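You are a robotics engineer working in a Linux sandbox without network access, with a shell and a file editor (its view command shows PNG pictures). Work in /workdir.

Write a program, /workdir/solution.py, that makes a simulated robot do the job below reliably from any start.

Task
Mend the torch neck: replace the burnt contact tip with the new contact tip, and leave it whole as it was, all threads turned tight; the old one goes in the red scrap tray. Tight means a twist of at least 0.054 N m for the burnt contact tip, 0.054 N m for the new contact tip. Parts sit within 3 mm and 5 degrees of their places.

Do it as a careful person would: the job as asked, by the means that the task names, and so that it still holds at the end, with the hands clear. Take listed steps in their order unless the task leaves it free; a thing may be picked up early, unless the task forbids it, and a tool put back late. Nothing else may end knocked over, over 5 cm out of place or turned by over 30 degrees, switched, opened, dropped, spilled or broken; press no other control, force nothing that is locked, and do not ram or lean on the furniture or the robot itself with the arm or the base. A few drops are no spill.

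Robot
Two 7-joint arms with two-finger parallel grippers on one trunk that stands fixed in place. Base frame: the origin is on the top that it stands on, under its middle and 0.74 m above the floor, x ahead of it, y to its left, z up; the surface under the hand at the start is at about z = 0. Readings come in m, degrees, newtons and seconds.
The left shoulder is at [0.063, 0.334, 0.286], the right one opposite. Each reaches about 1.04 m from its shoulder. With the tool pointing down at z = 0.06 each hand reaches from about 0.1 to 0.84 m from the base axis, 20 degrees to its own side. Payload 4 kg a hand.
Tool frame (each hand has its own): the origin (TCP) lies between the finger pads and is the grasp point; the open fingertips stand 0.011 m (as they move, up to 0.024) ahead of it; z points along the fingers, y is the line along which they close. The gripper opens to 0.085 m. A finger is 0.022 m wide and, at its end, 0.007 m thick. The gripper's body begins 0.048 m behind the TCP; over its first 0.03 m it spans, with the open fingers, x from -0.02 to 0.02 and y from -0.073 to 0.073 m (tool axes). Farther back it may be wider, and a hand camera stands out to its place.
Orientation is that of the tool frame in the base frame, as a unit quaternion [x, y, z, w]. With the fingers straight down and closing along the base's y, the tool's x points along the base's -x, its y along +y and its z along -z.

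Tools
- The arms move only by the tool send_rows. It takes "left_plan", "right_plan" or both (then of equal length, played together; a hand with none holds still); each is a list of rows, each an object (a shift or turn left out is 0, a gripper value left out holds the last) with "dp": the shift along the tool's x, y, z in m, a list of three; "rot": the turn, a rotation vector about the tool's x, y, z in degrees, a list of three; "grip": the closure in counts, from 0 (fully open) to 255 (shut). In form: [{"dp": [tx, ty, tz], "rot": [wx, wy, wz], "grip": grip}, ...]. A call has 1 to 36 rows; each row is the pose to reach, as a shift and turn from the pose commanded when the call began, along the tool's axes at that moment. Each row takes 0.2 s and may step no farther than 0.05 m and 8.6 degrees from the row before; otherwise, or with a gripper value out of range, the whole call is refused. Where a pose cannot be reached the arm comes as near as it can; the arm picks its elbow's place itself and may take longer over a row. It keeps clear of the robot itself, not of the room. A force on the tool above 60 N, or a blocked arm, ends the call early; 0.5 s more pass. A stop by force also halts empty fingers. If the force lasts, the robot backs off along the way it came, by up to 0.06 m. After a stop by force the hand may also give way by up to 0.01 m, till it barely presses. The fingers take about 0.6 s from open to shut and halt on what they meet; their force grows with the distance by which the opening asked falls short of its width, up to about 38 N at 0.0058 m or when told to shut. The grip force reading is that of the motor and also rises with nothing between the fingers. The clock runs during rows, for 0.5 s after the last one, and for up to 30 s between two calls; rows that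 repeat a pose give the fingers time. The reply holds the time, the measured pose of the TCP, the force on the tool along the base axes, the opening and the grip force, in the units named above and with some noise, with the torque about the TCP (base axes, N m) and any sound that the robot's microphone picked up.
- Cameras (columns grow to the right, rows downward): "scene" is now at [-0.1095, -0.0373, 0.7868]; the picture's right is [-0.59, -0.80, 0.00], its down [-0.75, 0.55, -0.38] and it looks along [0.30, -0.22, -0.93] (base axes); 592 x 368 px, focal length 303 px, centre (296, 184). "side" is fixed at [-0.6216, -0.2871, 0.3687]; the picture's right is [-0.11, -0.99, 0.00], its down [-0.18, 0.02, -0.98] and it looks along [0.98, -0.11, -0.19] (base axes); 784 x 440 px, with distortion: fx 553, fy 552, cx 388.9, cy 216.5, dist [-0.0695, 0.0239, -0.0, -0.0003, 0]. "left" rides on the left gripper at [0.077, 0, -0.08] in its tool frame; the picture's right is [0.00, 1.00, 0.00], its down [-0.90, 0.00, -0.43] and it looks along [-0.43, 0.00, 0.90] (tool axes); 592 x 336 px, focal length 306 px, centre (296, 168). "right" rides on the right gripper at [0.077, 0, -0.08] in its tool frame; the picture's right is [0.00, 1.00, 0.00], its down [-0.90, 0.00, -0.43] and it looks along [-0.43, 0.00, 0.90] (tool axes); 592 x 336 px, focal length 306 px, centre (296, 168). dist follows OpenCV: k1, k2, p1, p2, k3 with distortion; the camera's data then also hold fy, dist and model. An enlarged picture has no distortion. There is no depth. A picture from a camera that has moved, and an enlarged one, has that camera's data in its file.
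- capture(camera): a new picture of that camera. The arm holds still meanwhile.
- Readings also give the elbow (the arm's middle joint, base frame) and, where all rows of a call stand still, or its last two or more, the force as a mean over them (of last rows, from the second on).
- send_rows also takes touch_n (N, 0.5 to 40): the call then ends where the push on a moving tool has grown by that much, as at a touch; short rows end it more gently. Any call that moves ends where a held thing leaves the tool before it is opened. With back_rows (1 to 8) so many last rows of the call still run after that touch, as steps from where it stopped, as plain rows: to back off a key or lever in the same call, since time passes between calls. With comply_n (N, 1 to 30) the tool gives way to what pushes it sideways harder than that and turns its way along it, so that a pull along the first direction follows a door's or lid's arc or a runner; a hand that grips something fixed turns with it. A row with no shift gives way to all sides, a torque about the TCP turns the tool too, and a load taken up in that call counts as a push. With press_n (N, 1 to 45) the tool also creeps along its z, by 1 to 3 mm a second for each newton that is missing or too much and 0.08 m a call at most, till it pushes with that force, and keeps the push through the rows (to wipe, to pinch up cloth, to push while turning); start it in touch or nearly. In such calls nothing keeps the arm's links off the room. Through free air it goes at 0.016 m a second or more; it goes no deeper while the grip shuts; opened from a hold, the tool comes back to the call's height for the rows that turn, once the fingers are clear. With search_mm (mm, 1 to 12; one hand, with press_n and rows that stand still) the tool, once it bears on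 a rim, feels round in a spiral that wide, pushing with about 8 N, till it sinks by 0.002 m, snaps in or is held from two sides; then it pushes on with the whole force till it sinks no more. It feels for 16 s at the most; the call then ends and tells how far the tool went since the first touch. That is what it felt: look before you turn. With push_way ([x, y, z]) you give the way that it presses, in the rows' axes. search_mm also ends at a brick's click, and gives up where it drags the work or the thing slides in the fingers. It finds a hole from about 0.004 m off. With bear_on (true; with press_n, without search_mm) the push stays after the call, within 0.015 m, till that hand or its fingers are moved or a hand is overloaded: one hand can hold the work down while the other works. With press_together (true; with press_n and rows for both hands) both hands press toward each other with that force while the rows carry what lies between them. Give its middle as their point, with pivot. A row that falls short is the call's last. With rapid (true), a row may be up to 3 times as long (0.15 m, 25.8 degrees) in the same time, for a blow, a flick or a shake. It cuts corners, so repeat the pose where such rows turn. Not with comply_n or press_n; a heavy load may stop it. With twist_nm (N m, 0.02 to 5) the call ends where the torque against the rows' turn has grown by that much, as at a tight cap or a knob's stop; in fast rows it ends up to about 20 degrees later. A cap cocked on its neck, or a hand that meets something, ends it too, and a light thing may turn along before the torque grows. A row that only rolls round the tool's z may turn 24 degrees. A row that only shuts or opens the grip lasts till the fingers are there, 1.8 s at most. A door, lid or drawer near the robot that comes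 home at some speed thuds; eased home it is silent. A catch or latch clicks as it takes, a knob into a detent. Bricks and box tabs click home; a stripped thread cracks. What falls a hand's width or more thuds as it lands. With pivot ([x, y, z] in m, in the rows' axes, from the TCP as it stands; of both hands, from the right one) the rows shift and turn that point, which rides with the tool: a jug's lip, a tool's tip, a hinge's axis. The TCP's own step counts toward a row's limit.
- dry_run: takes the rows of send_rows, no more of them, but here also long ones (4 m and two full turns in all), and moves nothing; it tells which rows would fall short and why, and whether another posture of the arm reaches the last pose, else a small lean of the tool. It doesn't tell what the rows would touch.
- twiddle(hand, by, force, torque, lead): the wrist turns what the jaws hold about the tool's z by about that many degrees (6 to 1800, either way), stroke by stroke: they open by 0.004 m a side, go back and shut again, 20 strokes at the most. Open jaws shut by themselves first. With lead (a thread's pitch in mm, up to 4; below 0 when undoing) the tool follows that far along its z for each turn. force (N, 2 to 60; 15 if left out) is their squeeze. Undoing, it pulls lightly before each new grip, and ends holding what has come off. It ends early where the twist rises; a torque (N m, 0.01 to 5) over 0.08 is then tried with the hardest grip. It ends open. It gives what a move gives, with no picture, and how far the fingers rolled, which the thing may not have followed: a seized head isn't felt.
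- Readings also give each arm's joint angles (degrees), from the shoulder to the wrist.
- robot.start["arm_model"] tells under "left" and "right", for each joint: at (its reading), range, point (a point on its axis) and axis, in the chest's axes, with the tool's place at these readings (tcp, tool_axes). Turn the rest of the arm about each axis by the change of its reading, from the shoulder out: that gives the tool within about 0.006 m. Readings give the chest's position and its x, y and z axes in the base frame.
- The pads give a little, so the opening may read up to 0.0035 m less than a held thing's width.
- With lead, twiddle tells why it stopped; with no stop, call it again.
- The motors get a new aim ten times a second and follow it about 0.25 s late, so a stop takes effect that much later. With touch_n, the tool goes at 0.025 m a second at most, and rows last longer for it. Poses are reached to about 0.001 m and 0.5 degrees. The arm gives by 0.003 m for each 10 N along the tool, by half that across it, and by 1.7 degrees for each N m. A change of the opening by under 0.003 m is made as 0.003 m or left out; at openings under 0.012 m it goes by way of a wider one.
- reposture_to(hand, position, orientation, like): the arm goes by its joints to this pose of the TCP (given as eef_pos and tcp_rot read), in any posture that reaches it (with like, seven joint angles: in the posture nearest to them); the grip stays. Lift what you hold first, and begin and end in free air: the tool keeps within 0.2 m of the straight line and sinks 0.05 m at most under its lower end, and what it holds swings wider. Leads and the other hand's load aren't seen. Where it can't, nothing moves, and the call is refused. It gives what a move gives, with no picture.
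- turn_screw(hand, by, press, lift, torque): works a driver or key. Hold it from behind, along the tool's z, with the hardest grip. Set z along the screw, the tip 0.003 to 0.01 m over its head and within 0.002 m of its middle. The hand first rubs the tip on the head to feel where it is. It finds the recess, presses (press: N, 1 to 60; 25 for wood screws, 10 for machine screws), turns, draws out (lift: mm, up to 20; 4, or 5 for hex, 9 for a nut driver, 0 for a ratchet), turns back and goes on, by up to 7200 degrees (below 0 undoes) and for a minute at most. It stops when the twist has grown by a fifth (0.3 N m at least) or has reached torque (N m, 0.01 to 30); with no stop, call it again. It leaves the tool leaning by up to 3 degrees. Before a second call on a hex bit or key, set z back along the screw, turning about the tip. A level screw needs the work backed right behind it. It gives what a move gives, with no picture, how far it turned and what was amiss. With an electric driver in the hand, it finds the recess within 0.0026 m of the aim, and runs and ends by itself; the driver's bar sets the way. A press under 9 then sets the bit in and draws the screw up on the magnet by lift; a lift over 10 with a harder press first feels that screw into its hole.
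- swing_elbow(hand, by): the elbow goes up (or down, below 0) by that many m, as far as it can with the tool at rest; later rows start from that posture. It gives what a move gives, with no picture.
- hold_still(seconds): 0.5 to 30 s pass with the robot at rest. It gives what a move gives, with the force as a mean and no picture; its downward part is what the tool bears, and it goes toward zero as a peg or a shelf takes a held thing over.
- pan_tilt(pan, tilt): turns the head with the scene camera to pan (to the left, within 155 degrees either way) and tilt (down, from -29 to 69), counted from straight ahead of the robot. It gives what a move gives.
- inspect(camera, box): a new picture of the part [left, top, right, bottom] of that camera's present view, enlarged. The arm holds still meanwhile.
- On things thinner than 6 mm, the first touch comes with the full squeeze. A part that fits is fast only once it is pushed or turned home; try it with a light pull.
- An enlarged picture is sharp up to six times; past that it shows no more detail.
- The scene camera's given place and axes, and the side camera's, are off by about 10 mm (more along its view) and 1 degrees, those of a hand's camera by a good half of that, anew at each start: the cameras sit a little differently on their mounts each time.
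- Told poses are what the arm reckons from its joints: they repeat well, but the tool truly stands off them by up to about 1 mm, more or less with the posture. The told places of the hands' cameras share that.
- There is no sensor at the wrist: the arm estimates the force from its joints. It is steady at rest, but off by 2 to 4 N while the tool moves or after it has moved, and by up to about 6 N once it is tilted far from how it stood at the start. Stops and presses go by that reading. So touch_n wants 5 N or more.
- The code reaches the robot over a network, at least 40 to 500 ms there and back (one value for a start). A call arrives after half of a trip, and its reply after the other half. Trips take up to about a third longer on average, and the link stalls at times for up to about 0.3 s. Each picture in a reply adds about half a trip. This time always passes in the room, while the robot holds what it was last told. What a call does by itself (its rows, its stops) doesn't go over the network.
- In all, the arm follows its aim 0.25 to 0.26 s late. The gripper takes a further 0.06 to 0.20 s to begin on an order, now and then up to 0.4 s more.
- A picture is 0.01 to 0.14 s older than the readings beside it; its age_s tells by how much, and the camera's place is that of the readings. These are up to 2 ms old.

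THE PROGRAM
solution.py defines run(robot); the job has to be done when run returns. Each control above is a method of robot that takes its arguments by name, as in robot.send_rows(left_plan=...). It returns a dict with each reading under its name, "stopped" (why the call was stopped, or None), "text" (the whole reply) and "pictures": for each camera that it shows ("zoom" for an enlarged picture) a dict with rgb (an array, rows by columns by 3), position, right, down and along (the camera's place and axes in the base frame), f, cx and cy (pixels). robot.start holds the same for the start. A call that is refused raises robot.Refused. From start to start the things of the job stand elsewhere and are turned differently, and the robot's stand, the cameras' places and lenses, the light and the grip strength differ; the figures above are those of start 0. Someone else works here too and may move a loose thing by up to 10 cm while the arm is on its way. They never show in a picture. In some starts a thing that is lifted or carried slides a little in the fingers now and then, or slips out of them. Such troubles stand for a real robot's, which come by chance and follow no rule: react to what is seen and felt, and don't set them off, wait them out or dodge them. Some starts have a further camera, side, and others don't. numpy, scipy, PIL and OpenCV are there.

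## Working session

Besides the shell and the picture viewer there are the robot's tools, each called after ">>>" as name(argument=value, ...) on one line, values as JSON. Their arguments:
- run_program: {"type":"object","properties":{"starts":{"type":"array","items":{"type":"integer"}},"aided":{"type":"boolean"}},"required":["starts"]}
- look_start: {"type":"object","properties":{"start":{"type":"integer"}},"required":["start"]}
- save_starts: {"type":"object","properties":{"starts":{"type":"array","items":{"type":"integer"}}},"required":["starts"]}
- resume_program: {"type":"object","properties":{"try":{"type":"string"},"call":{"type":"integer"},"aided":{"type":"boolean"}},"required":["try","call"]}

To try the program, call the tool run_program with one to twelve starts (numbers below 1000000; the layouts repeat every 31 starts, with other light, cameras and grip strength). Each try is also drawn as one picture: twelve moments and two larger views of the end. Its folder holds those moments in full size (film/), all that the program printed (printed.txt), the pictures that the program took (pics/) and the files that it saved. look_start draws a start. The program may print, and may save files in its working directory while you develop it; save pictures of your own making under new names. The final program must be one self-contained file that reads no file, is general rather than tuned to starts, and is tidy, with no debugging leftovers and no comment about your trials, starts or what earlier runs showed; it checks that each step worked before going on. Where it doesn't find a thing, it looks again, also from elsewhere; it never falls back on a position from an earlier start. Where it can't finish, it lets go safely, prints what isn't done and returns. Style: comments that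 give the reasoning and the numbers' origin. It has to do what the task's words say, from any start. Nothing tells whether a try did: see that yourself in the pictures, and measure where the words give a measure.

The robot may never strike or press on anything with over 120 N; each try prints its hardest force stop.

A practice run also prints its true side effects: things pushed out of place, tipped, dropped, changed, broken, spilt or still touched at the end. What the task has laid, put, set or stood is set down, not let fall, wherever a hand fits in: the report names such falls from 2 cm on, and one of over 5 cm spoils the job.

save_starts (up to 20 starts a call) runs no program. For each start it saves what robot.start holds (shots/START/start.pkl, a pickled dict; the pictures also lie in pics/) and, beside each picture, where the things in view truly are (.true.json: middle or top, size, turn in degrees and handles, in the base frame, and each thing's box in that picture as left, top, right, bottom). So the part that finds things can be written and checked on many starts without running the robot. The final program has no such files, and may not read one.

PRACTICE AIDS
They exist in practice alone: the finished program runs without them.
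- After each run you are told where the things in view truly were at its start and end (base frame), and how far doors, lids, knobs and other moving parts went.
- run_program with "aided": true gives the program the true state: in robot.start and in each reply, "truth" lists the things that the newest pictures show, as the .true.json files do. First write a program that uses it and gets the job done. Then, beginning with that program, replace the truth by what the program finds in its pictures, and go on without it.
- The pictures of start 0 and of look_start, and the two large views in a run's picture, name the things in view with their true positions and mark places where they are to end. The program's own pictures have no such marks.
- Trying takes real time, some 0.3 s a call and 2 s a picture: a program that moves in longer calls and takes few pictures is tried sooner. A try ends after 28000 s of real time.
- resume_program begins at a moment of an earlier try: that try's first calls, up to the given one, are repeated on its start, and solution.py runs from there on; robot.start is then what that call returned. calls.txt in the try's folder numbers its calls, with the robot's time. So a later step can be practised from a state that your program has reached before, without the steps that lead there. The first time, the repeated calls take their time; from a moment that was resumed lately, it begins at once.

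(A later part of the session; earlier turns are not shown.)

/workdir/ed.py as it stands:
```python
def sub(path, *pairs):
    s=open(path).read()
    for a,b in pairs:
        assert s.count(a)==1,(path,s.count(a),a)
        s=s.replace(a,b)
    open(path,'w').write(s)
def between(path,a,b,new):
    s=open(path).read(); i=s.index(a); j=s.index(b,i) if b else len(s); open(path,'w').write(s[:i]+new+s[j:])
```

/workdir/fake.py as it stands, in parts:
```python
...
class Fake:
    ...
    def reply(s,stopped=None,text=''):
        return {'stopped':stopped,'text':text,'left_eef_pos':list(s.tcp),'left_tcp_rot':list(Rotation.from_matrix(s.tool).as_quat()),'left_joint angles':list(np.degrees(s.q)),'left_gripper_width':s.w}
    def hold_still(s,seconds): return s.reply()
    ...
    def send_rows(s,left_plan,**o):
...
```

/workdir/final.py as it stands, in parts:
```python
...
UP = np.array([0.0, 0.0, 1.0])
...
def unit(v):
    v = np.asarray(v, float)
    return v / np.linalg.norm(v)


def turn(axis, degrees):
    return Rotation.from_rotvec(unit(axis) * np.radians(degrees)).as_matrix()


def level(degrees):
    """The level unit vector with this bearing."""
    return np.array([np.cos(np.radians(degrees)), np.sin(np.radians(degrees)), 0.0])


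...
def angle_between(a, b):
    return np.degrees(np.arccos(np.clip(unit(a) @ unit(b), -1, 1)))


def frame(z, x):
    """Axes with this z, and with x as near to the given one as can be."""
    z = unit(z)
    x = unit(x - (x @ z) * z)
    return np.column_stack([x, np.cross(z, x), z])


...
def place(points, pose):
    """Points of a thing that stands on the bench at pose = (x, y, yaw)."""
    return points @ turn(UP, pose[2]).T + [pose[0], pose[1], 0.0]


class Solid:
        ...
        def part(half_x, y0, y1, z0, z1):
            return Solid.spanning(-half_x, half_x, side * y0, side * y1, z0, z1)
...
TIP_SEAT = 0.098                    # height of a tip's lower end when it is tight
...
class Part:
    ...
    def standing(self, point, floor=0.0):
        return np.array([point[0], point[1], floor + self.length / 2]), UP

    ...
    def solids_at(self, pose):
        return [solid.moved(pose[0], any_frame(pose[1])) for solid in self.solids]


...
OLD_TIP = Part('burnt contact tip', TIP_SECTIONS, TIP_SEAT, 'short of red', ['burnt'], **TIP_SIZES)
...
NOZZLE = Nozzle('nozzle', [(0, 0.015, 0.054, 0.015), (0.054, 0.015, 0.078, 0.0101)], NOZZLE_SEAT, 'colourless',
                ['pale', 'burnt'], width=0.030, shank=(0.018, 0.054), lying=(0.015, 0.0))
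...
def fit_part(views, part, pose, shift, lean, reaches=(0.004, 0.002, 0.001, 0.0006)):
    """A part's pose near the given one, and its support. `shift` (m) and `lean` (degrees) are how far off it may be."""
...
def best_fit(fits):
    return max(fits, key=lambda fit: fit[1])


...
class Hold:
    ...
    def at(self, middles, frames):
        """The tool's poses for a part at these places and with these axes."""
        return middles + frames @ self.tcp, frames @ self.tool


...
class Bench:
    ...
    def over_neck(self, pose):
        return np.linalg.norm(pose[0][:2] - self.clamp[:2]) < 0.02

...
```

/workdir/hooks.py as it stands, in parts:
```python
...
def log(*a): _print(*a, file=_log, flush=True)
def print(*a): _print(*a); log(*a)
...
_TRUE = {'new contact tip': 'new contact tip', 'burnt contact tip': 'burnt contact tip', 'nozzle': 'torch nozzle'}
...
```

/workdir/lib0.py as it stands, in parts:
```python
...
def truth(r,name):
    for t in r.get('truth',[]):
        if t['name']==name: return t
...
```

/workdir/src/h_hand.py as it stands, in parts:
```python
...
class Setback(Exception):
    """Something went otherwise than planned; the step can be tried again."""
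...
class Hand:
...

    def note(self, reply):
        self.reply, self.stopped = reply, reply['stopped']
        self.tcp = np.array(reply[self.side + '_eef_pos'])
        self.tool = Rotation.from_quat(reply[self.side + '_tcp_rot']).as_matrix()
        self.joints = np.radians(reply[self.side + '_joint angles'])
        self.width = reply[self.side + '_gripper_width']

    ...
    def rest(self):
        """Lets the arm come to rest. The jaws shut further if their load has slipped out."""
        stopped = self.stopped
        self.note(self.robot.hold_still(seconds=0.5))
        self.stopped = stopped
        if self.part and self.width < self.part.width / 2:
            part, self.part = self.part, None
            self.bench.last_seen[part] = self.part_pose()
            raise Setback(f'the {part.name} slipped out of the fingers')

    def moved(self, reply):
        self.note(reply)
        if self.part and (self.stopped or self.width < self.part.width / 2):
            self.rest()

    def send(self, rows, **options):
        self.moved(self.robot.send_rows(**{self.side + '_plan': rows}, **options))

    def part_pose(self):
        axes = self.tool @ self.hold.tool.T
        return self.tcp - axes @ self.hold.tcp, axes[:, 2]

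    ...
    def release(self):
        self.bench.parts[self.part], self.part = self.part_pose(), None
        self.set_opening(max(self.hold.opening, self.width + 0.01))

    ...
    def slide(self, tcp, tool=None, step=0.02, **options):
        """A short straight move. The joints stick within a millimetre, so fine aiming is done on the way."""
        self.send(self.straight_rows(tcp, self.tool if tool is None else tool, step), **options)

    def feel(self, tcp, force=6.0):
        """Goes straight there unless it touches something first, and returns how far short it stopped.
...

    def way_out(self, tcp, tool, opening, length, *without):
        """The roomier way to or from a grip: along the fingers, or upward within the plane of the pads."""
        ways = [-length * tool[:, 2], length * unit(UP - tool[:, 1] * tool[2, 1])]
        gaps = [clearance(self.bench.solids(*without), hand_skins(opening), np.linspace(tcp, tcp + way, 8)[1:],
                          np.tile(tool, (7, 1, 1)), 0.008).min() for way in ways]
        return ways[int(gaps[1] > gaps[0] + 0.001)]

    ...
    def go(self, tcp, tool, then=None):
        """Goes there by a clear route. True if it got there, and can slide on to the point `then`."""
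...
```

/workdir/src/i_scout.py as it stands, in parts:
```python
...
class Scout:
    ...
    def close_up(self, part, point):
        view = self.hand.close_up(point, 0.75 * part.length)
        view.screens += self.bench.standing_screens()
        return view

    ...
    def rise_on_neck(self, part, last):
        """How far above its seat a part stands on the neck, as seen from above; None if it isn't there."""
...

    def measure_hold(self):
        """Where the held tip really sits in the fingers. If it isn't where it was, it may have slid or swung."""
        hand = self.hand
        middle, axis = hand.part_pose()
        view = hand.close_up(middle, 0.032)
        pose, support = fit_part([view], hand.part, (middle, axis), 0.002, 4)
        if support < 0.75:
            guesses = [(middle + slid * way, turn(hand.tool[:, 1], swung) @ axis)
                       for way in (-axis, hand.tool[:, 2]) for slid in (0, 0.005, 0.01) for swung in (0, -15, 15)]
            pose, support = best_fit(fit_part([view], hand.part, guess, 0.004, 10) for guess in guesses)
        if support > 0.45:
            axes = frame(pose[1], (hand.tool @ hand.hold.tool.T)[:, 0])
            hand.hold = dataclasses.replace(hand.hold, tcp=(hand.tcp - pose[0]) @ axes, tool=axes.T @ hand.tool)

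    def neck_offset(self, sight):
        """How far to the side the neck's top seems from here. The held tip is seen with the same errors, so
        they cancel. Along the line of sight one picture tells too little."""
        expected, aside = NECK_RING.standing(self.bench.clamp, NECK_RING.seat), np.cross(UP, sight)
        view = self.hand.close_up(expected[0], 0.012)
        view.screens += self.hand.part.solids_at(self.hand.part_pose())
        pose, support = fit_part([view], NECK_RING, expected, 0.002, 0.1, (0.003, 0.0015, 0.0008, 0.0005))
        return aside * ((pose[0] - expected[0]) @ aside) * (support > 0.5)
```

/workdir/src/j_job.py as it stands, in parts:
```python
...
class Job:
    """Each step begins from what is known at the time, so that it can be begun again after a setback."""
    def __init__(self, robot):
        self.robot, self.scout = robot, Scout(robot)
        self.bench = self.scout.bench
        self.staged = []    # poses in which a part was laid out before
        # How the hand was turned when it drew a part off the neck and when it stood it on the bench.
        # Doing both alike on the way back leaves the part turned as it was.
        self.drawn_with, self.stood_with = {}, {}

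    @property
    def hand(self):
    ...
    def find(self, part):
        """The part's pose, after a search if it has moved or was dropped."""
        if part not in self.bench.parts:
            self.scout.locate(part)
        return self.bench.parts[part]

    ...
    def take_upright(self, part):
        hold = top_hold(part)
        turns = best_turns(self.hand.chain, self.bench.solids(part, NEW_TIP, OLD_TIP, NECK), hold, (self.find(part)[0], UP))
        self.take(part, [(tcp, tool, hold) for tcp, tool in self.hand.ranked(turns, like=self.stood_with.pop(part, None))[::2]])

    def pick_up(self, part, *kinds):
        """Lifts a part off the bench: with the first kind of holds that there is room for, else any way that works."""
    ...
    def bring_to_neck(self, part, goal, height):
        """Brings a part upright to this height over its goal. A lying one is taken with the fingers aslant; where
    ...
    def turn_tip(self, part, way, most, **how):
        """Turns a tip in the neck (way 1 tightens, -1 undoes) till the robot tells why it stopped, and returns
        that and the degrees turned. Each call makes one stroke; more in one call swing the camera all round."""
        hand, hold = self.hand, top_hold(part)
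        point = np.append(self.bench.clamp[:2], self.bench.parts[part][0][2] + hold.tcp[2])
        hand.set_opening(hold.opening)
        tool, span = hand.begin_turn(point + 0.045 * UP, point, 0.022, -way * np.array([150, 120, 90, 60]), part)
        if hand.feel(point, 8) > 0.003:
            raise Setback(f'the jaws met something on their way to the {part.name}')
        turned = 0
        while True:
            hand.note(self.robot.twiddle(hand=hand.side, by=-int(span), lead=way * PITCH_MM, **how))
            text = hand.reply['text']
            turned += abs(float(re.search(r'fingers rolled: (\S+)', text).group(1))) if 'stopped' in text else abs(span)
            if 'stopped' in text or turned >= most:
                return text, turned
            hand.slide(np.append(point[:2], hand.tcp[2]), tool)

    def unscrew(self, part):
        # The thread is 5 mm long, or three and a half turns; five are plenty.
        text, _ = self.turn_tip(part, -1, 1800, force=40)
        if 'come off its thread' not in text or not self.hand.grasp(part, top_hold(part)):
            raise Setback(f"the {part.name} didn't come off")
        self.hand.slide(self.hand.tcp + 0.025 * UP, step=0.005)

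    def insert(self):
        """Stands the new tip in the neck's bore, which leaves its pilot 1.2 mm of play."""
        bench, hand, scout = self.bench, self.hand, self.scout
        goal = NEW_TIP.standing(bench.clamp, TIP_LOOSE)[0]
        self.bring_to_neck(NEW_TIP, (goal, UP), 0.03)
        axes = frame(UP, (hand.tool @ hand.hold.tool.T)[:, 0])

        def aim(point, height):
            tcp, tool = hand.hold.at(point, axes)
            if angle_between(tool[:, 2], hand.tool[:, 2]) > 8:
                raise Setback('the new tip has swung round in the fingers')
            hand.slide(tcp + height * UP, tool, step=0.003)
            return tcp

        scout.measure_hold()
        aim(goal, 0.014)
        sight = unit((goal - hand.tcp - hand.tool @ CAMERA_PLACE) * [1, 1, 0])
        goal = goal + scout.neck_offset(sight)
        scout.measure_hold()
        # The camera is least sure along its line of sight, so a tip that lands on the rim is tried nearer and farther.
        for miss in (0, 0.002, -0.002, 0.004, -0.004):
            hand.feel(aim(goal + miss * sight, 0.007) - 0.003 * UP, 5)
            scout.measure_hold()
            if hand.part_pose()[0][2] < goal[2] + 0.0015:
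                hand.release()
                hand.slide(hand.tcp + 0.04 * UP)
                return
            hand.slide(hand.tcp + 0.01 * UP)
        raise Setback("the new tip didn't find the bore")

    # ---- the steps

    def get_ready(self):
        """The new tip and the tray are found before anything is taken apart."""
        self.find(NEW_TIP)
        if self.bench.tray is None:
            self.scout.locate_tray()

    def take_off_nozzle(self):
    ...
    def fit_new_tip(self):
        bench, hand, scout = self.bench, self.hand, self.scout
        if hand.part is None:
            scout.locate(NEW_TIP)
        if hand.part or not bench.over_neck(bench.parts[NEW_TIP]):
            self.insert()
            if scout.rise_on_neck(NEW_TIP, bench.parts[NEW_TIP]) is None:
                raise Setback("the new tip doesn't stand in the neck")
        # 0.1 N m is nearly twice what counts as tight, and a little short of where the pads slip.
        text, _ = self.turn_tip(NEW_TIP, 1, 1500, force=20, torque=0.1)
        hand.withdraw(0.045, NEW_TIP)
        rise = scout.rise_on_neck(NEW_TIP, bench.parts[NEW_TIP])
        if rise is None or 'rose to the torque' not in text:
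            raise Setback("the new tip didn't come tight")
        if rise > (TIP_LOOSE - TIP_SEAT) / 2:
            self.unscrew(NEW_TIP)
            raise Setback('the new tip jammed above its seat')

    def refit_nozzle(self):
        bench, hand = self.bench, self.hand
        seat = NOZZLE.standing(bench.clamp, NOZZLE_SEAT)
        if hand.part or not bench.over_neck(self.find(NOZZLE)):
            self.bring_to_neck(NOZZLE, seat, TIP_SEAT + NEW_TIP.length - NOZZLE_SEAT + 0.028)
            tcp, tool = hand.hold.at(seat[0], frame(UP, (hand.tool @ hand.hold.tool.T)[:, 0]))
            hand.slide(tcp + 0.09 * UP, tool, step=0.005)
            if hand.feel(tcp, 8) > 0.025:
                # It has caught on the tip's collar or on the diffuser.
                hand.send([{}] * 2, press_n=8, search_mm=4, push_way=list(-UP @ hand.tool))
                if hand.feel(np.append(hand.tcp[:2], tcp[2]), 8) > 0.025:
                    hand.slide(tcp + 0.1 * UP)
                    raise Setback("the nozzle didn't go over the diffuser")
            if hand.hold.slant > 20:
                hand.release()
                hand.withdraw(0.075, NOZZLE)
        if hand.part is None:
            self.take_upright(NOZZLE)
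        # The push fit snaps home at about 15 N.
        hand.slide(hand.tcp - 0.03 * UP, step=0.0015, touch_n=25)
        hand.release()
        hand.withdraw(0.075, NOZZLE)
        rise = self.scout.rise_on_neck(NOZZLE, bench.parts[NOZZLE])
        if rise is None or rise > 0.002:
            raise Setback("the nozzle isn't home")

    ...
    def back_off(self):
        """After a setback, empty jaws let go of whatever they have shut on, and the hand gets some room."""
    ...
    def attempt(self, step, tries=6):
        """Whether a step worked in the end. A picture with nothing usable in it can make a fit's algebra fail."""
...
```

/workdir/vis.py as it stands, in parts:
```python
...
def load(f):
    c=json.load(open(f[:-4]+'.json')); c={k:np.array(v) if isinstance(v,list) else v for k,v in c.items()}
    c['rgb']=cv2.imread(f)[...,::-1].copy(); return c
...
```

```bash
cd /workdir && cat fake.py && cat t11.py | head -50
```

```text
from t11 import *
import io,contextlib as cl_
class Fake:
    class Refused(Exception): pass
    def __init__(s,start,K):
        s.start,s.K=start,K; s.q=np.radians(start['left_joint angles']); s.w=.085; s.job=None; s.legs=0; s.dist=0
        s.tcp,s.tool=(x[0] for x in K.forward(s.q)[:2])
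    def reply(s,stopped=None,text=''):
        return {'stopped':stopped,'text':text,'left_eef_pos':list(s.tcp),'left_tcp_rot':list(Rotation.from_matrix(s.tool).as_quat()),'left_joint angles':list(np.degrees(s.q)),'left_gripper_width':s.w}
    def hold_still(s,seconds): return s.reply()
    def reposture_to(s,hand,position,orientation,like):
        s.dist+=np.abs(np.radians(like)-s.q).max(); s.legs+=1
        s.q=np.radians(like); s.tcp=np.array(position); s.tool=Rotation.from_quat(orientation).as_matrix(); return s.reply()
    def ends(s,plan):
        return np.array([s.tcp+s.tool@r.get('dp',[0,0,0]) for r in plan]),np.array([s.tool@Rotation.from_rotvec(r.get('rot',[0,0,0]),degrees=True).as_matrix() for r in plan])
    def dry_run(s,left_plan):
        q,sl=s.K.posture(*s.ends(left_plan),s.q[2]); return {'text':'every row is in reach' if sl.min()>0 else 'no'}
    def send_rows(s,left_plan,**o):
        assert len(left_plan)<=36
        if 'grip' in left_plan[-1]:
            g=left_plan[-1]['grip']; s.w=.085*(1-g/255) if g<255 else s.next_w; return s.reply()
        P,R=s.ends(left_plan); s.tcp,s.tool=P[-1],R[-1]; st=None; h=s.job.hand
        if 'touch_n' in o and h.part:
            h.tcp,h.tool=s.tcp,s.tool; pose=h.part_pose(); low=min(x.skin(.003)[:,2].min() for x in h.part.solids_at(pose))
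            fl=s.job.bench.floor_at(pose[0]) if not s.job.bench.over_neck(pose) else {NOZZLE:NOZZLE_SEAT}.get(h.part,TIP_LOOSE)
            if low<fl: s.tcp=s.tcp+(fl-low)*UP; st='touch'
        q,sl=s.K.posture(s.tcp[None],s.tool[None],s.q[2])
        if sl[0]<0: print('   !! slide out of reach',np.degrees(q[0]).round())
        s.q=q[0]; return s.reply(st)
    def twiddle(s,hand,by,lead,**o):
        s.tool=s.tool@turn(UP,by); q,sl=s.K.posture(s.tcp[None],s.tool[None],s.q[2]); s.q=q[0]; s.spans.append(by)
        return s.reply(None,'fingers rolled: 100 stopped: come off its thread rose to the torque')
def simulate(s,tip=None,seed=0,verbose=False,prepare=None):
    rng=np.random.default_rng(seed); K,b=bench_of(s); st=pickle.load(open(f'shots/{s%31}/start.pkl','rb'))
    robot=Fake(st,K); robot.spans=[]; job=Job(robot); robot.job=job; sc=job.scout; job.bench=sc.bench=b; sc.hand=hand=Hand(robot,'left',b); notes=[]
    true={NEW_TIP:tip or tips[s],NOZZLE:NOZZLE.standing(b.clamp,NOZZLE_SEAT),OLD_TIP:OLD_TIP.standing(b.clamp,TIP_SEAT)}
    b.parts[NOZZLE]=true[NOZZLE]; b.parts[OLD_TIP]=true[OLD_TIP]
    class V: 
        def __init__(v): v.position=hand.tcp+hand.tool@CAMERA_PLACE
    def locate(part):
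        b.forget(part)
        if not b.over_neck(true[part]): hand.look_at(true[part][0]*[1,1,0],.22)
        b.parts[part]=true[part]; sc.sightings[part]=[V()]
    sc.locate=locate; sc.look_again=lambda p:None; sc.measure_hold=lambda:None; sc.is_bare=lambda p:True; sc.neck_offset=lambda *a:np.zeros(3)
    sc.tray_holds=lambda p:(hand.look_at(b.tray*[1,1,0],.22),True)[1]
    sc.check_tray=lambda *a:b.tray
    hand.overview=lambda **k:None; globals()['find_tray']=lambda v:b.tray; Job.scrap_old_tip.__globals__['find_tray']=lambda v:b.tray
    def rise(part,last): b.parts[part]=part.standing(b.clamp,part.seat); return 0.
    sc.rise_on_neck=rise
    g=hand.grasp
    def grasp(part,hold):
        robot.next_w=hold.width; notes.append(f'{part.name[:3]}{hold.slant:.0f}'); return g(part,hold)
    hand.grasp=grasp
    r=hand.release
    def release():
        part,pose=hand.part,hand.part_pose(); r()
        if not b.over_neck(pose) and not (part is NOZZLE and upright(pose)):
            if part is NEW_TIP: notes.append(f'@{pose[0][0]:.2f},{pose[0][1]:.2f},h{bearing(pose[1]):.0f},t{angle_between(pose[1],UP)-98:.0f}')
            pose=part.lying(pose[0]+rng.normal(0,.004,3),bearing(pose[1])+rng.normal(0,6),b.floor_at(pose[0]))
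        elif part is NOZZLE and not b.over_neck(pose): notes.append(f'@{pose[0][0]:.2f},{pose[0][1]:.2f}')
        true[part]=pose
    hand.release=release
    fails=[0]; go=hand.go
    def go2(*a):
        ok=go(*a); fails[0]+=not ok; return ok
    hand.go=go2
    t=time.time(); out=io.StringIO(); done=0
    with cl_.redirect_stdout(sys.stdout if verbose else out):
        if prepare: steps=prepare(job,true)
        else: steps=(lambda:notes.append(hand.begin_turn(*[b.clamp*[1,1,0]+.29*UP+.03*level(bearing(K.shoulder-b.clamp))]*2,.085,(130,-130,90,-90,60,-60))[1]),job.get_ready,job.take_off_nozzle,job.scrap_old_tip,job.fit_new_tip,job.refit_nozzle,job.stand_clear)
        for step in steps:
            if not job.attempt(step,3): break
            done+=1
    print(s%31,'OK ' if done==len(steps) else f'FAIL{done}',f'{time.time()-t:.0f}s gofail {fails[0]} legs {robot.legs} {np.degrees(robot.dist)/20:.0f}s',robot.spans,*notes,out.getvalue().replace('\n','|').replace('Setback:','')[:300],flush=True)
if __name__=='__main__':
    S=sorted(load_all(),key=lambda s:s%31)
    for s in S:
        if len(sys.argv)<2 or str(s%31) in sys.argv[1:] or sys.argv[1]==['even','odd'][s%31%2]: simulate(s)
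from t3 import *
tips=pickle.load(open('tips.pkl','rb')); cal=pickle.load(open('cal.pkl','rb'))
def bench_of(s):
    d=get(s); th=d['truth']; st=pickle.load(open(f'shots/{s%31}/start.pkl','rb')); KL,KR=Chain(st,'left'),Chain(st,'right')
    T=th['torch nozzle']; b=Bench(); b.clamp=cl=np.array([*T['centre'][:2],T['yaw']]); b.holder=np.array([*(place(np.array([.16,.02,0]),cl)[:2]),cl[2]+90])
    right=KR.solids(np.radians([-90,8,0,97,0,75,0]),.085); b.robot=POLE+HEAD+right; b.tray=np.array([*th['scrap']['top'][:2],th['scrap']['yaw']])
    if 'leaflet' in th:
        L=th['leaflet']; b.leaflet=np.array([*(np.array(L['centre'])-.0965*level(L['yaw']+90))[:2],L['yaw']])
    b.wall_off(KL.solids(np.radians(st['left_joint angles']),.085))
    tint=bench_tint(d['log'][0]['cam']); b.overviews=[View(d['log'][0]['cam'],tint)]+hviews(d,(2,4,6),cal[s][:6])
    b.map_spots(KL.column+KR.column); return KL,b
def plan_img(b,K,extra=(),pts=()):
    g=pose_grid([.1,-.15],.45,.003,[0.]); n=int(np.sqrt(len(g))); im=np.full((n,n,3),40,np.uint8)
    for z,c in((.3,(90,90,120)),(.1,(130,130,160)),(.003,(200,200,200))):
        im[(np.min([q.distance(g+z*UP) for q in b.solids()+K.column],0)<0).reshape(n,n)]=c
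    px=lambda P:tuple(np.int32((np.array(P[:2])-g[0,:2])/.003))
    for p in b.spots: cv2.circle(im,px(p),0,(160,110,40),-1)
    for a,e,c in extra: cv2.line(im,px(a),px(e),c,1); cv2.circle(im,px(a),3,c,-1)
    return np.ascontiguousarray(im[::-1])
if __name__=='__main__':
  ims=[]; S=sorted(load_all())
  for s in S:
    t=time.time(); K,b=bench_of(s); goal=NEW_TIP.standing(b.clamp,TIP_LOOSE)
    H=[h for h in slanted_holds(NEW_TIP) if best_turns(K,b.solids(),h,goal)[0][0]>.012]
    st=list(itertools.islice(staging_poses(K,b,NEW_TIP,H[:4],tips[s][0]),3000))
    print(s,s%31,len(b.spots),[round(h.slant) for h in H],len(st),[(p[0][:2],round(bearing(p[1])),round(g*1e3)) for p,g in st[:1]],round(time.time()-t,1),flush=True)
    ims.append(plan_img(b,K,[(tips[s][0],tips[s][0]+.04*tips[s][1],(255,0,0))]+[(p[0],p[0]+.08*p[1],(0,255,0)) for p,g in st[:1]]))
  mont(ims,'v/a.png',6,0.85,[str(s) for s in S])
```

```bash
cd /workdir && grep -h "cal \[\|brass\|bench" runs/028_start45/log.txt | cut -c1-250; grep -B3 -A3 "^> calibrate" runs/028_start45/log.txt | cut -c1-200;  sed -n 8,24p runs/028_start45/log.txt | cut -c1-200; grep "fit " runs/028_start45/log.txt | cut -c1-150 | head -30
```

```text
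   cal [ 1.1436 -0.749   2.8546] [0.5753 0.3949 0.2551] [  0.0256  -0.1798 134.7243] 0.8360323886639676
   bench ('clamp', array([  0.0256,  -0.1798, 134.7243])) ('leaflet', array([  0.2087,  -0.2452, 316.375 ])) ('holder', array([ 0.1521, -0.2785, 43.75  ])) ('tray', array([  0.1864,  -0.3966, 125.625 ])) 2292
   fit brass  1 [ 0.0239 -0.1781  0.1035] tilt 0.0 to -146 sup 0.97 moved [-1.7  1.7 -0.4] TRUE None None
  [6] capture scene
> scene_views
  [8] capture scene
> calibrate
  [9] 14s repos 0  [ 0.0279 -0.1567  0.2901] [ -0.   -0.1 129.8] w 0.0853 F [1.1, -2.0, 2.0] q [ 92  26  -3  77   1  78 136]
  [12] capture left
  [14] inspect left
  [6] capture scene
> scene_views
  [8] capture scene
> calibrate
  [9] 14s repos 0  [ 0.0279 -0.1567  0.2901] [ -0.   -0.1 129.8] w 0.0853 F [1.1, -2.0, 2.0] q [ 92  26  -3  77   1  78 136]
  [12] capture left
  [14] inspect left
  [15] 21s repos 0  [ 0.0284 -0.1573  0.2101] [  -0.1    0.2 -165.1] w 0.0853 F [-0.1, -1.2, 2.5] q [94 29  2 86 -1 64 72]
  [17] capture left
  [19] inspect left
  [20] 26s repos 0  [ 0.0329 -0.1223  0.27  ] [   7.    -0.1 -138.1] w 0.0853 F [0.1, 0.1, 2.2] q [93 27 -1 79  0 81 45]
  [21] 27s repos 0  [ 0.0266 -0.1383  0.2932] [   3.3   -1.4 -120.9] w 0.0853 F [2.6, 0.7, 0.3] q [96 25  3 76  0 82 27]
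  [22] 29s repos 0  [ 0.0288 -0.1576  0.29  ] [   0.2    0.1 -100.1] w 0.0853 F [2.2, 0.0, 1.3] q [94 26  1 76 -1 78  7]
  [24] capture left
  [26] inspect left
   cal [ 1.1436 -0.749   2.8546] [0.5753 0.3949 0.2551] [  0.0256  -0.1798 134.7243] 0.8360323886639676
   bench ('clamp', array([  0.0256,  -0.1798, 134.7243])) ('leaflet', array([  0.2087,  -0.2452, 316.375 ])) ('holder', array([ 0.1521, -0.2785, 43.75  ])) ('tray', array([  0.1864,  -0.3966, 125.625 
   fit new co 1 [ 0.0533 -0.107   0.0072] tilt 98.8 to -70 sup 0.94 moved [ 0.   0.  -0.3] TRUE [0.052, -0.108, 0.008] 98
   fit nozzle 1 [ 0.0254 -0.1808  0.1032] tilt 0.0 to 163 sup 0.9 moved [-0.2 -1.   0.2] TRUE [0.025, -0.18, 0.103] 0
   fit nozzle 1 [ 0.2445 -0.3307  0.0385] tilt 0.1 to -92 sup 0.92 moved [-1.1 -0.5 -0.3] TRUE [0.245, -0.33, 0.039] 0
   fit new co 1 [ 0.0528 -0.107   0.0061] tilt 97.3 to -70 sup 0.95 moved [-0.   0.  -0.3] TRUE [0.052, -0.108, 0.008] 98
   fit new co 1 [ 0.0516 -0.1079  0.0065] tilt 97.5 to -70 sup 0.81 moved [-1.2 -0.9  0.4] TRUE [0.052, -0.108, 0.008] 98
   fit new co 2 [ 0.0534 -0.108   0.0102] tilt 96.4 to -70 sup 0.65 moved [ 1.8 -0.1  3.7] TRUE [0.052, -0.108, 0.008] 98
   fit new co 1 [ 0.0533 -0.1079  0.0079] tilt 97.6 to -71 sup 0.94 moved [-0.   0.1 -2.3] TRUE [0.052, -0.108, 0.008] 98
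   fit new co 3 [ 0.0532 -0.1078  0.0081] tilt 97.9 to -70 sup 0.68 moved [-0.1  0.1  0.2] TRUE [0.052, -0.108, 0.008] 98
   fit new co 1 [0.2864 0.0905 0.0071] tilt 97.9 to 150 sup 0.86 moved [0.1 0.1 0.4] TRUE [0.287, 0.091, 0.008] 98
   fit new co 1 [0.286  0.0914 0.0075] tilt 97.4 to 150 sup 1.0 moved [-0.4  0.9  0.4] TRUE [0.287, 0.091, 0.008] 98
   fit new co 2 [0.2864 0.0911 0.0088] tilt 98.1 to 150 sup 0.88 moved [ 0.5 -0.3  1.3] TRUE [0.287, 0.091, 0.008] 98
   fit new co 1 [ 0.3784 -0.5025  0.0057] tilt 97.4 to 121 sup 0.97 moved [-0.1 -0.3 -0.8] TRUE [0.382, -0.503, 0.008] 98
   fit new co 1 [ 0.3782 -0.5039  0.0064] tilt 97.6 to 121 sup 0.99 moved [-0.2 -1.4  0.8] TRUE [0.382, -0.503, 0.008] 98
   fit new co 2 [ 0.3786 -0.5044  0.0037] tilt 98.6 to 120 sup 0.64 moved [ 0.4 -0.5 -2.7] TRUE [0.382, -0.503, 0.008] 98
   fit new co 1 [ 0.3669 -0.4855  0.0237] tilt 97.5 to 120 sup 0.88 moved [-1.2  1.3  0.9] TRUE [0.371, -0.485, 0.025] 97
   fit new co 1 [ 0.0251 -0.1795  0.153 ] tilt 1.4 to 0 sup 0.94 moved [-0.7  0.8 -0.7] TRUE [0.027, -0.182, 0.154] 3
   fit brass  1 [ 0.0239 -0.1781  0.1035] tilt 0.0 to -146 sup 0.97 moved [-1.7  1.7 -0.4] TRUE None None
   fit new co 1 [ 0.0253 -0.1792  0.1379] tilt 0.3 to 58 sup 0.9 moved [-0.2  0.2 -0. ] TRUE [0.028, -0.182, 0.139] 2
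   fit new co 1 [ 0.0261 -0.1787  0.1261] tilt 0.8 to 164 sup 0.94 moved [ 0.3 -0.1  0. ] TRUE [0.028, -0.181, 0.127] 2
   fit new co 1 [ 0.0224 -0.178   0.1231] tilt 0.5 to 171 sup 0.59 moved [-0.5  0.2 -0.2] TRUE [0.025, -0.18, 0.124] 0
   fit new co 1 [ 0.0251 -0.1799  0.1259] tilt 0.0 to -147 sup 0.68 moved [-0.5 -0.1  6.9] TRUE [0.025, -0.18, 0.124] 0
   fit new co 1 [ 0.0251 -0.1799  0.126 ] tilt 0.0 to -143 sup 0.7 moved [-0.5 -0.1  1. ] TRUE [0.025, -0.18, 0.124] 0
   fit new co 1 [ 0.0252 -0.1799  0.1261] tilt 0.0 to -126 sup 0.65 moved [-0.3 -0.1 -4.9] TRUE [0.025, -0.18, 0.124] 0
   fit new co 1 [ 0.0255 -0.18    0.1295] tilt 0.0 to 92 sup 0.41 moved [-0.  -0.1 -7.5] TRUE [0.025, -0.18, 0.124] 0
   fit new co 1 [ 0.0257 -0.1804  0.1197] tilt 0.0 to -121 sup 0.86 moved [ 0.1 -0.6  0.7] TRUE [0.025, -0.18, 0.119] 0
   fit new co 1 [ 0.0256 -0.1804  0.1198] tilt 0.0 to -125 sup 0.87 moved [ 0.1 -0.6 -5.2] TRUE [0.025, -0.18, 0.119] 0
   fit new co 1 [ 0.0254 -0.1805  0.1222] tilt 0.0 to -81 sup 0.48 moved [-0.2 -0.6 -8.8] TRUE [0.025, -0.18, 0.119] 0
   fit new co 1 [ 0.0255 -0.1798  0.1334] tilt 0.0 to -10 sup 0.02 moved [-0.1  0.  -3.6] TRUE [0.025, -0.18, 0.119] 0
   fit nozzle 1 [ 0.2445 -0.3304  0.0386] tilt 0.1 to -95 sup 0.87 moved [0.1 0.3 0.1] TRUE [0.245, -0.33, 0.039] 0
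   fit nozzle 1 [ 0.0253 -0.1806  0.1033] tilt 0.0 to -120 sup 0.8 moved [-0.3 -0.8  0.3] TRUE [0.025, -0.18, 0.103] 0
```

```bash
cd /workdir && cat > e1.py <<'E'
from ed import *
sub('src/h_hand.py',
('''    def way_out(self,''','''    def feel_in(self):
        """Feels round in a spiral till the held part sinks into its place. It finds that from 5 mm off."""
        self.send([{}] * 2, press_n=6, search_mm=5, push_way=list(-UP @ self.tool))

    def way_out(self,'''))
between('src/j_job.py','    def insert(self):','    # ---- the steps','''    def upright_at(self, middle):
        """The tool's pose that stands the held part upright there, with the hand turned as it now is."""
        hand = self.hand
        return hand.hold.at(middle, frame(UP, (hand.tool @ hand.hold.tool.T)[:, 0]))

    def insert(self):
        """Stands the new tip in the neck's bore. Its pilot has 1.2 mm of play there, and on the rim it stands 3 mm higher."""
        hand, scout = self.hand, self.scout
        goal = NEW_TIP.standing(self.bench.clamp, TIP_LOOSE)[0]
        self.bring_to_neck(NEW_TIP, (goal, UP), 0.03)
        for height in (0.018, 0.008):
            scout.measure_hold()
            if angle_between(hand.part_pose()[1], UP) > 8:
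                raise Setback('the new tip has swung round in the fingers')
            tcp, tool = self.upright_at(goal + (scout.neck_offset() if height < 0.01 else 0))
            hand.slide(tcp + height * UP, tool, step=0.003)
        hand.feel(tcp - 0.003 * UP, 5)
        if hand.tcp[2] > tcp[2] + 0.0007:
            hand.feel_in()
        if hand.tcp[2] > tcp[2] + 0.0017:
            hand.slide(tcp + 0.02 * UP)
            raise Setback("the new tip didn't find the bore")
        hand.release()
        hand.slide(hand.tcp + 0.04 * UP)

''')
sub('src/j_job.py',
('''            if scout.rise_on_neck(NEW_TIP, bench.parts[NEW_TIP]) is None:
                raise Setback("the new tip doesn't stand in the neck")
''','''            self.loose_rise = scout.rise_on_neck(NEW_TIP, bench.parts[NEW_TIP])
            if self.loose_rise is None:
                raise Setback("the new tip doesn't stand in the neck")
'''),
('''        if rise > (TIP_LOOSE - TIP_SEAT) / 2:
''','''        # Seen from above, a height may be 3 mm off, but alike in both looks. So having sunk counts as well.
        thread = TIP_LOOSE - TIP_SEAT
        if rise > thread / 2 and (self.loose_rise or thread) - rise < thread / 2:
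'''),
('''        self.drawn_with, self.stood_with = {}, {}
''','''        self.drawn_with, self.stood_with = {}, {}
        self.loose_rise = None      # how high the new tip seemed to stand before it was screwed in
'''),
('''            tcp, tool = hand.hold.at(seat[0], frame(UP, (hand.tool @ hand.hold.tool.T)[:, 0]))
''','''            tcp, tool = self.upright_at(seat[0])
'''),
('''                hand.send([{}] * 2, press_n=8, search_mm=4, push_way=list(-UP @ hand.tool))
''','''                hand.feel_in()
'''),
('''        hand.slide(hand.tcp - 0.03 * UP, step=0.0015, touch_n=25)
        hand.release()
''','''        hand.slide(hand.tcp - 0.03 * UP, step=0.0015, touch_n=25)
        snapped = 'snap' in hand.heard
        hand.release()
'''),
('''        if rise is None or rise > 0.002:
''','''        if rise is None or rise > (0.0035 if snapped else 0.002):
'''))
between('src/i_scout.py','    def measure_hold(self):',None,'''    def measure_hold(self):
        """Where the held tip really sits in the fingers. Its shank mirrors them, so a fit may be weak though it
        is right; only a clearly better one elsewhere shows that the tip has slid or swung."""
        hand = self.hand
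        middle, axis = hand.part_pose()
        view = hand.close_up(middle, 0.032)
        pose, support = fit_part([view], hand.part, (middle, axis), 0.002, 4)
        if support < 0.65:
            guesses = [(middle + slid * way, turn(hand.tool[:, 1], swung) @ axis)
                       for way in (-axis, hand.tool[:, 2]) for slid in (0, 0.005, 0.01) for swung in (0, -15, 15)]
            other, better = best_fit(fit_part([view], hand.part, guess, 0.004, 10) for guess in guesses)
            pose, support = (other, better) if better > support + 0.2 else (pose, support)
        if support > 0.55:
            axes = frame(pose[1], (hand.tool @ hand.hold.tool.T)[:, 0])
            hand.hold = dataclasses.replace(hand.hold, tcp=(hand.tcp - pose[0]) @ axes, tool=axes.T @ hand.tool)

    def neck_offset(self):
        """How far to the side the neck's top seems from here. The held tip is seen with the same errors, so
        they cancel. Along the line of sight one picture tells too little."""
        expected = NECK_RING.standing(self.bench.clamp, NECK_RING.seat)
        view = self.hand.close_up(expected[0], 0.012)
        view.screens += self.hand.part.solids_at(self.hand.part_pose())
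        pose, support = fit_part([view], NECK_RING, expected, 0.002, 0.1, (0.003, 0.0015, 0.0008, 0.0005))
        aside = unit(np.cross(UP, expected[0] - view.position))
        return aside * ((pose[0] - expected[0]) @ aside) * (support > 0.5)
''')
E
python3 e1.py; grep -h "snap\|pop" runs/031*/log.txt | cut -c1-60,150-330 | head -30
```

```text
  [42] 72s send_ 3  [ 0.1105 -0.1547  0.121 ] [ 0.  -0.1 39.
  [178] 460s send_ 20 {'touch_n': 25} [ 0.1098 -0.1549  0.11heard: snap stopped in row 13 TOUCH
  [40] 77s send_ 3  [ 0.1088 -0.1546  0.1216] [ -0.   -0.1 1
  [252] 607s send_ 20 {'touch_n': 25} [ 0.1107 -0.1564  0.09: snap
  [44] 74s send_ 3  [ 0.0249 -0.1801  0.1205] [  -0.4    0.2
  [247] 639s send_ 20 {'touch_n': 25} [ 0.0241 -0.1805  0.09ap
  [44] 68s send_ 3  [ 0.025  -0.1799  0.1214] [ -0.1   0.2 1
  [226] 569s send_ 20 {'touch_n': 25} [ 0.0261 -0.1811  0.09d: snap
  [55] 82s send_ 5  [ 0.0238 -0.1801  0.2123] [ -0.2   0.1 1
  [223] 543s send_ 20 {'touch_n': 25} [ 0.024  -0.1802  0.10stopped in row 14 TOUCH
  [44] 82s send_ 3  [ 0.026  -0.1804  0.1213] [   0.2    0. 
  [221] 629s send_ 20 {'touch_n': 25} [ 0.0259 -0.1803  0.09nap
  [40] 67s send_ 3  [ 0.1099 -0.156   0.1225] [  0.3  -0.3 1
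  [42] 72s send_ 3  [ 0.0242 -0.1808  0.1209] [  -0.     0.1
  [215] 588s send_ 20 {'touch_n': 25} [ 0.0235 -0.1811  0.09nap stopped in row 20 TOUCH
  [48] 85s send_ 3  [ 0.0243 -0.1808  0.121 ] [ -0.2   0.2 1
  [220] 609s send_ 20 {'touch_n': 25} [ 0.0249 -0.1809  0.09
  [47] 72s send_ 3  [ 0.0256 -0.1796  0.1209] [  -0.     0.2
  [226] 556s send_ 20 {'touch_n': 25} [ 0.0235 -0.1801  0.09nap
  [44] 59s send_ 3  [ 0.0248 -0.1805  0.1209] [  -0.1    0.2
  [302] 613s send_ 20 {'touch_n': 25} [ 0.0231 -0.1818  0.09nap
  [44] 78s send_ 3  [ 0.1096 -0.0555  0.1204] [ -0.1  -0.1 -
  [211] 555s send_ 20 {'touch_n': 25} [ 0.1099 -0.0554  0.12d: snap stopped in row 13 TOUCH
```

```bash
cd /workdir && for s in 105 112 104; do grep -B3 -A3 "touch_n': 25" runs/031_start$s/log.txt | cut -c1-200; echo; done
```

```text
  [247] 591s repos 0  [ 0.1089 -0.155   0.2128] [  0.   -0.  130.2] w 0.0291 F [-0.5, -0.7, -1.9] q [ 82  29  -4  86   2  65 144]
  [249] 593s send_ 3  [ 0.1093 -0.1557  0.1977] [  0.   -0.  130.3] w 0.0291 F [-0.5, 0.4, -1.3] q [ 81  30  -4  87   2  63 144]
  [250] 601s send_ 36 {'touch_n': 8} [ 0.1093 -0.1548  0.1137] [  0.   -0.  130.2] w 0.0291 F [-1.5, 1.2, -2.1] q [ 82  36  -4  94   3  50 143] stopped in row 36 TOUCH
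  [252] 607s send_ 20 {'touch_n': 25} [ 0.1107 -0.1564  0.0934] [ -0.2  -0.2 130.3] w 0.0288 F [1.1, 5.9, 14.7] q [ 82  38  -4  95   4  47 143] heard: snap
  [253] 609s send_ 1  [ 0.1106 -0.1564  0.0934] [ -0.2  -0.2 130.3] w 0.0444 F [-1.3, 2.4, -0.6] q [ 81  38  -4  95   4  47 142]
  [254] 611s send_ 4  [ 0.1092 -0.1547  0.1591] [ -0.2  -0.3 129.9] w 0.0444 F [1.4, 1.4, -3.1] q [ 80  32  -6  91   4  56 142]
> rise_on_neck nozzle

  [211] 573s send_ 3  [ 0.0247 -0.1796  0.199 ] [  -0.6   -0.  -150.2] w 0.0288 F [1.5, 1.0, -1.1] q [92 32 -3 83  2 64 55]
  [212] 580s send_ 36 {'touch_n': 8} [ 0.0249 -0.1798  0.1173] [  -0.4   -0.1 -150.2] w 0.0288 F [0.0, 1.0, -2.8] q [92 38 -4 89  3 52 54] stopped in row 35 TOUCH
  [214] 584s send_ 6 {'touch_n': 11} [ 0.0248 -0.1801  0.1123] [  -0.4   -0.1 -150.2] w 0.0288 F [-0.4, 3.9, 11.2] q [92 39 -4 90  3 52 54]
  [215] 588s send_ 20 {'touch_n': 25} [ 0.0235 -0.1811  0.0943] [  -0.6    0.1 -150.1] w 0.0288 F [-1.1, -0.9, 1.9] q [91 40 -4 90  4 49 53] heard: snap stopped in row 20 TOUCH
  [217] 591s send_ 1  [ 0.0249 -0.1801  0.0945] [  -0.2   -0.3 -150.2] w 0.0444 F [-0.5, 2.1, 1.6] q [92 40 -4 90  4 50 53]
  [218] 592s send_ 4  [ 0.0245 -0.18    0.1691] [  -0.2   -0.2 -150.2] w 0.0444 F [0.1, 0.9, -0.7] q [91 34 -5 85  4 60 53]
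> rise_on_neck nozzle

  [173] 444s send_ 3  [ 0.1104 -0.1546  0.1984] [ 0.  -0.  40.2] w 0.0289 F [-1.0, -1.4, -1.3] q [  83   30   -1   88    0   63 -124]
  [174] 452s send_ 36 {'touch_n': 8} [ 0.1097 -0.1552  0.1176] [ 0.  -0.  40.2] w 0.0289 F [-0.3, 0.1, -0.7] q [  84   36    0   94    0   50 -124] stopped in row 35 TOUCH
  [176] 455s send_ 5 {'touch_n': 11} [ 0.1097 -0.1552  0.1176] [ 0.  -0.  40.2] w 0.0289 F [-0.5, -0.2, 0.9] q [  84   36    0   94    0   50 -124] stopped in row 5 TOUCH
  [178] 460s send_ 20 {'touch_n': 25} [ 0.1098 -0.1549  0.1121] [-0.   0.1 40.1] w 0.0289 F [-1.1, -1.0, 2.1] q [  84   36    0   94    0   49 -124] heard: snap stopped in row 13 TOUCH
  [180] 462s send_ 1  [ 0.1093 -0.1547  0.1118] [-0.1 -0.  40.2] w 0.0445 F [-0.6, 0.4, 1.5] q [  84   36    0   94    0   49 -124]
  [181] 464s send_ 4  [ 0.1093 -0.1546  0.1873] [-0.2 -0.1 40.2] w 0.0445 F [-1.1, -0.5, -1.3] q [  84   30    0   89    0   61 -124]
> rise_on_neck nozzle
```

```bash
cd /workdir && cat > e2.py <<'E'
from ed import *
sub('src/h_hand.py',
('''    def note(self, reply):
        self.reply, self.stopped = reply, reply['stopped']
        self.tcp =''','''    def note(self, reply):
        self.told, self.stopped = reply['text'], reply['stopped']
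        self.read(reply)

    def read(self, reply):
        self.tcp ='''),
('''        stopped = self.stopped
        self.note(self.robot.hold_still(seconds=0.5))
        self.stopped = stopped
''','''        self.read(self.robot.hold_still(seconds=0.5))
'''))
sub('src/j_job.py',("'snap' in hand.heard","'snap' in hand.told"),
("""            text = hand.reply['text']
""","""            text = hand.told
"""))
E
python3 e2.py; python3 -c "
import pickle;s=pickle.load(open('shots/0/start.pkl','rb'));print(s.keys())"; grep -n "\.reply" src/*.py hooks.py
cat > x3.py <<'E'

# ---- dev only: practise recovery by dropping one part again and again
def drill(job, part, count, rng):
    bench, hand, scout = job.bench, job.hand, job.scout
    for k in range(count):
        lifted = hand.tcp
        for _ in range(30):
            top = TIP_SEAT + .042 + .016 + .039 if part is NOZZLE else .15
            r = abs(rng.normal(0, .05)); p = bench.clamp * [1, 1, 0] + r * level(rng.uniform(0, 360)) + UP * rng.uniform(top - min(r, .06), top)
            if np.linalg.norm(bench.surface[:, :2] - p[:2], axis=1).min() > .01: continue
            axes = frame(UP, level(rng.uniform(0, 360))) if hand.hold.slant < 66 else hand.tool @ hand.hold.tool.T
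            if hand.go(*hand.hold.at(p, axes)): break
        else: print('no place'); return True
        job.robot.send_rows(left_plan=[{'grip': int(255 * (1 - (hand.width + .008) / .085))}])
        t0, n0 = _spy.t, _spy.n
        try: hand.moved(job.robot.send_rows(left_plan=[{'grip': 255}])); hand.rest()
        except Setback: pass
        if hand.part: print('still held'); continue
        log('DROP', part.name, p.round(3)); _spy.truth.pop(_TRUE[part.name], None)
        def again():
            if bench.over_neck(job.find(part)): job.take_upright(part); hand.slide(hand.tcp + .09 * UP)
            else: job.pick_up(part)
            T = _spy.truth.get(_TRUE[part.name], {}); again.seen = T
        job.back_off()
        _take = job.take
        seen = []
        def take(*a): seen.append(_spy.truth.get(_TRUE[part.name], {})); return _take(*a)
        job.take = take
        ok = job.attempt(again, 3); job.take = _take
        T = seen[0] if seen else _spy.truth.get(_TRUE[part.name], {})
        print('DRILL', part.name[:3], 'ok ' if ok else 'FAIL', 'at', n0, f'{_spy.t - t0:.0f}s', T.get('centre'), T.get('tilt'), f'slant {hand.hold.slant:.0f}')
        if not ok: return False
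    return True
def do(self):
    rng = np.random.default_rng(int(abs(sum(self.robot.start['pictures']['scene']['position'])) * 1e7))
    for s in (self.scout.survey, self.scout.calibrate, self.get_ready): self.attempt(s)
    hand = self.hand
    if DRILL == 'nozzle':
        self.take_upright(NOZZLE); hand.slide(hand.tcp + 0.012 * UP, step=0.004); hand.slide(hand.tcp + .092 * UP)
        drill(self, NOZZLE, 8, rng)
    else:
        self.attempt(self.take_off_nozzle); self.unscrew(OLD_TIP)
        drill(self, OLD_TIP, 8, rng)
Job.do = do
E
echo "DRILL='tip'" > x3a.py; echo "DRILL='nozzle'" > x3b.py; sh mk.sh "x3.py x3a.py"
```

```text
dict_keys(['stopped', 'text', 'time_s', 'left_eef_pos', 'left_tcp_rot', 'left_ft_force', 'left_moment', 'left_gripper_width', 'left_grasp_force', 'left_joint angles', 'left_elbow', 'right_eef_pos', 'right_tcp_rot', 'right_ft_force', 'right_moment', 'right_gripper_width', 'right_grasp_force', 'right_joint angles', 'right_elbow', 'chest position', 'chest axes', 'head pan, tilt', 'pictures', 'arm_model'])
```

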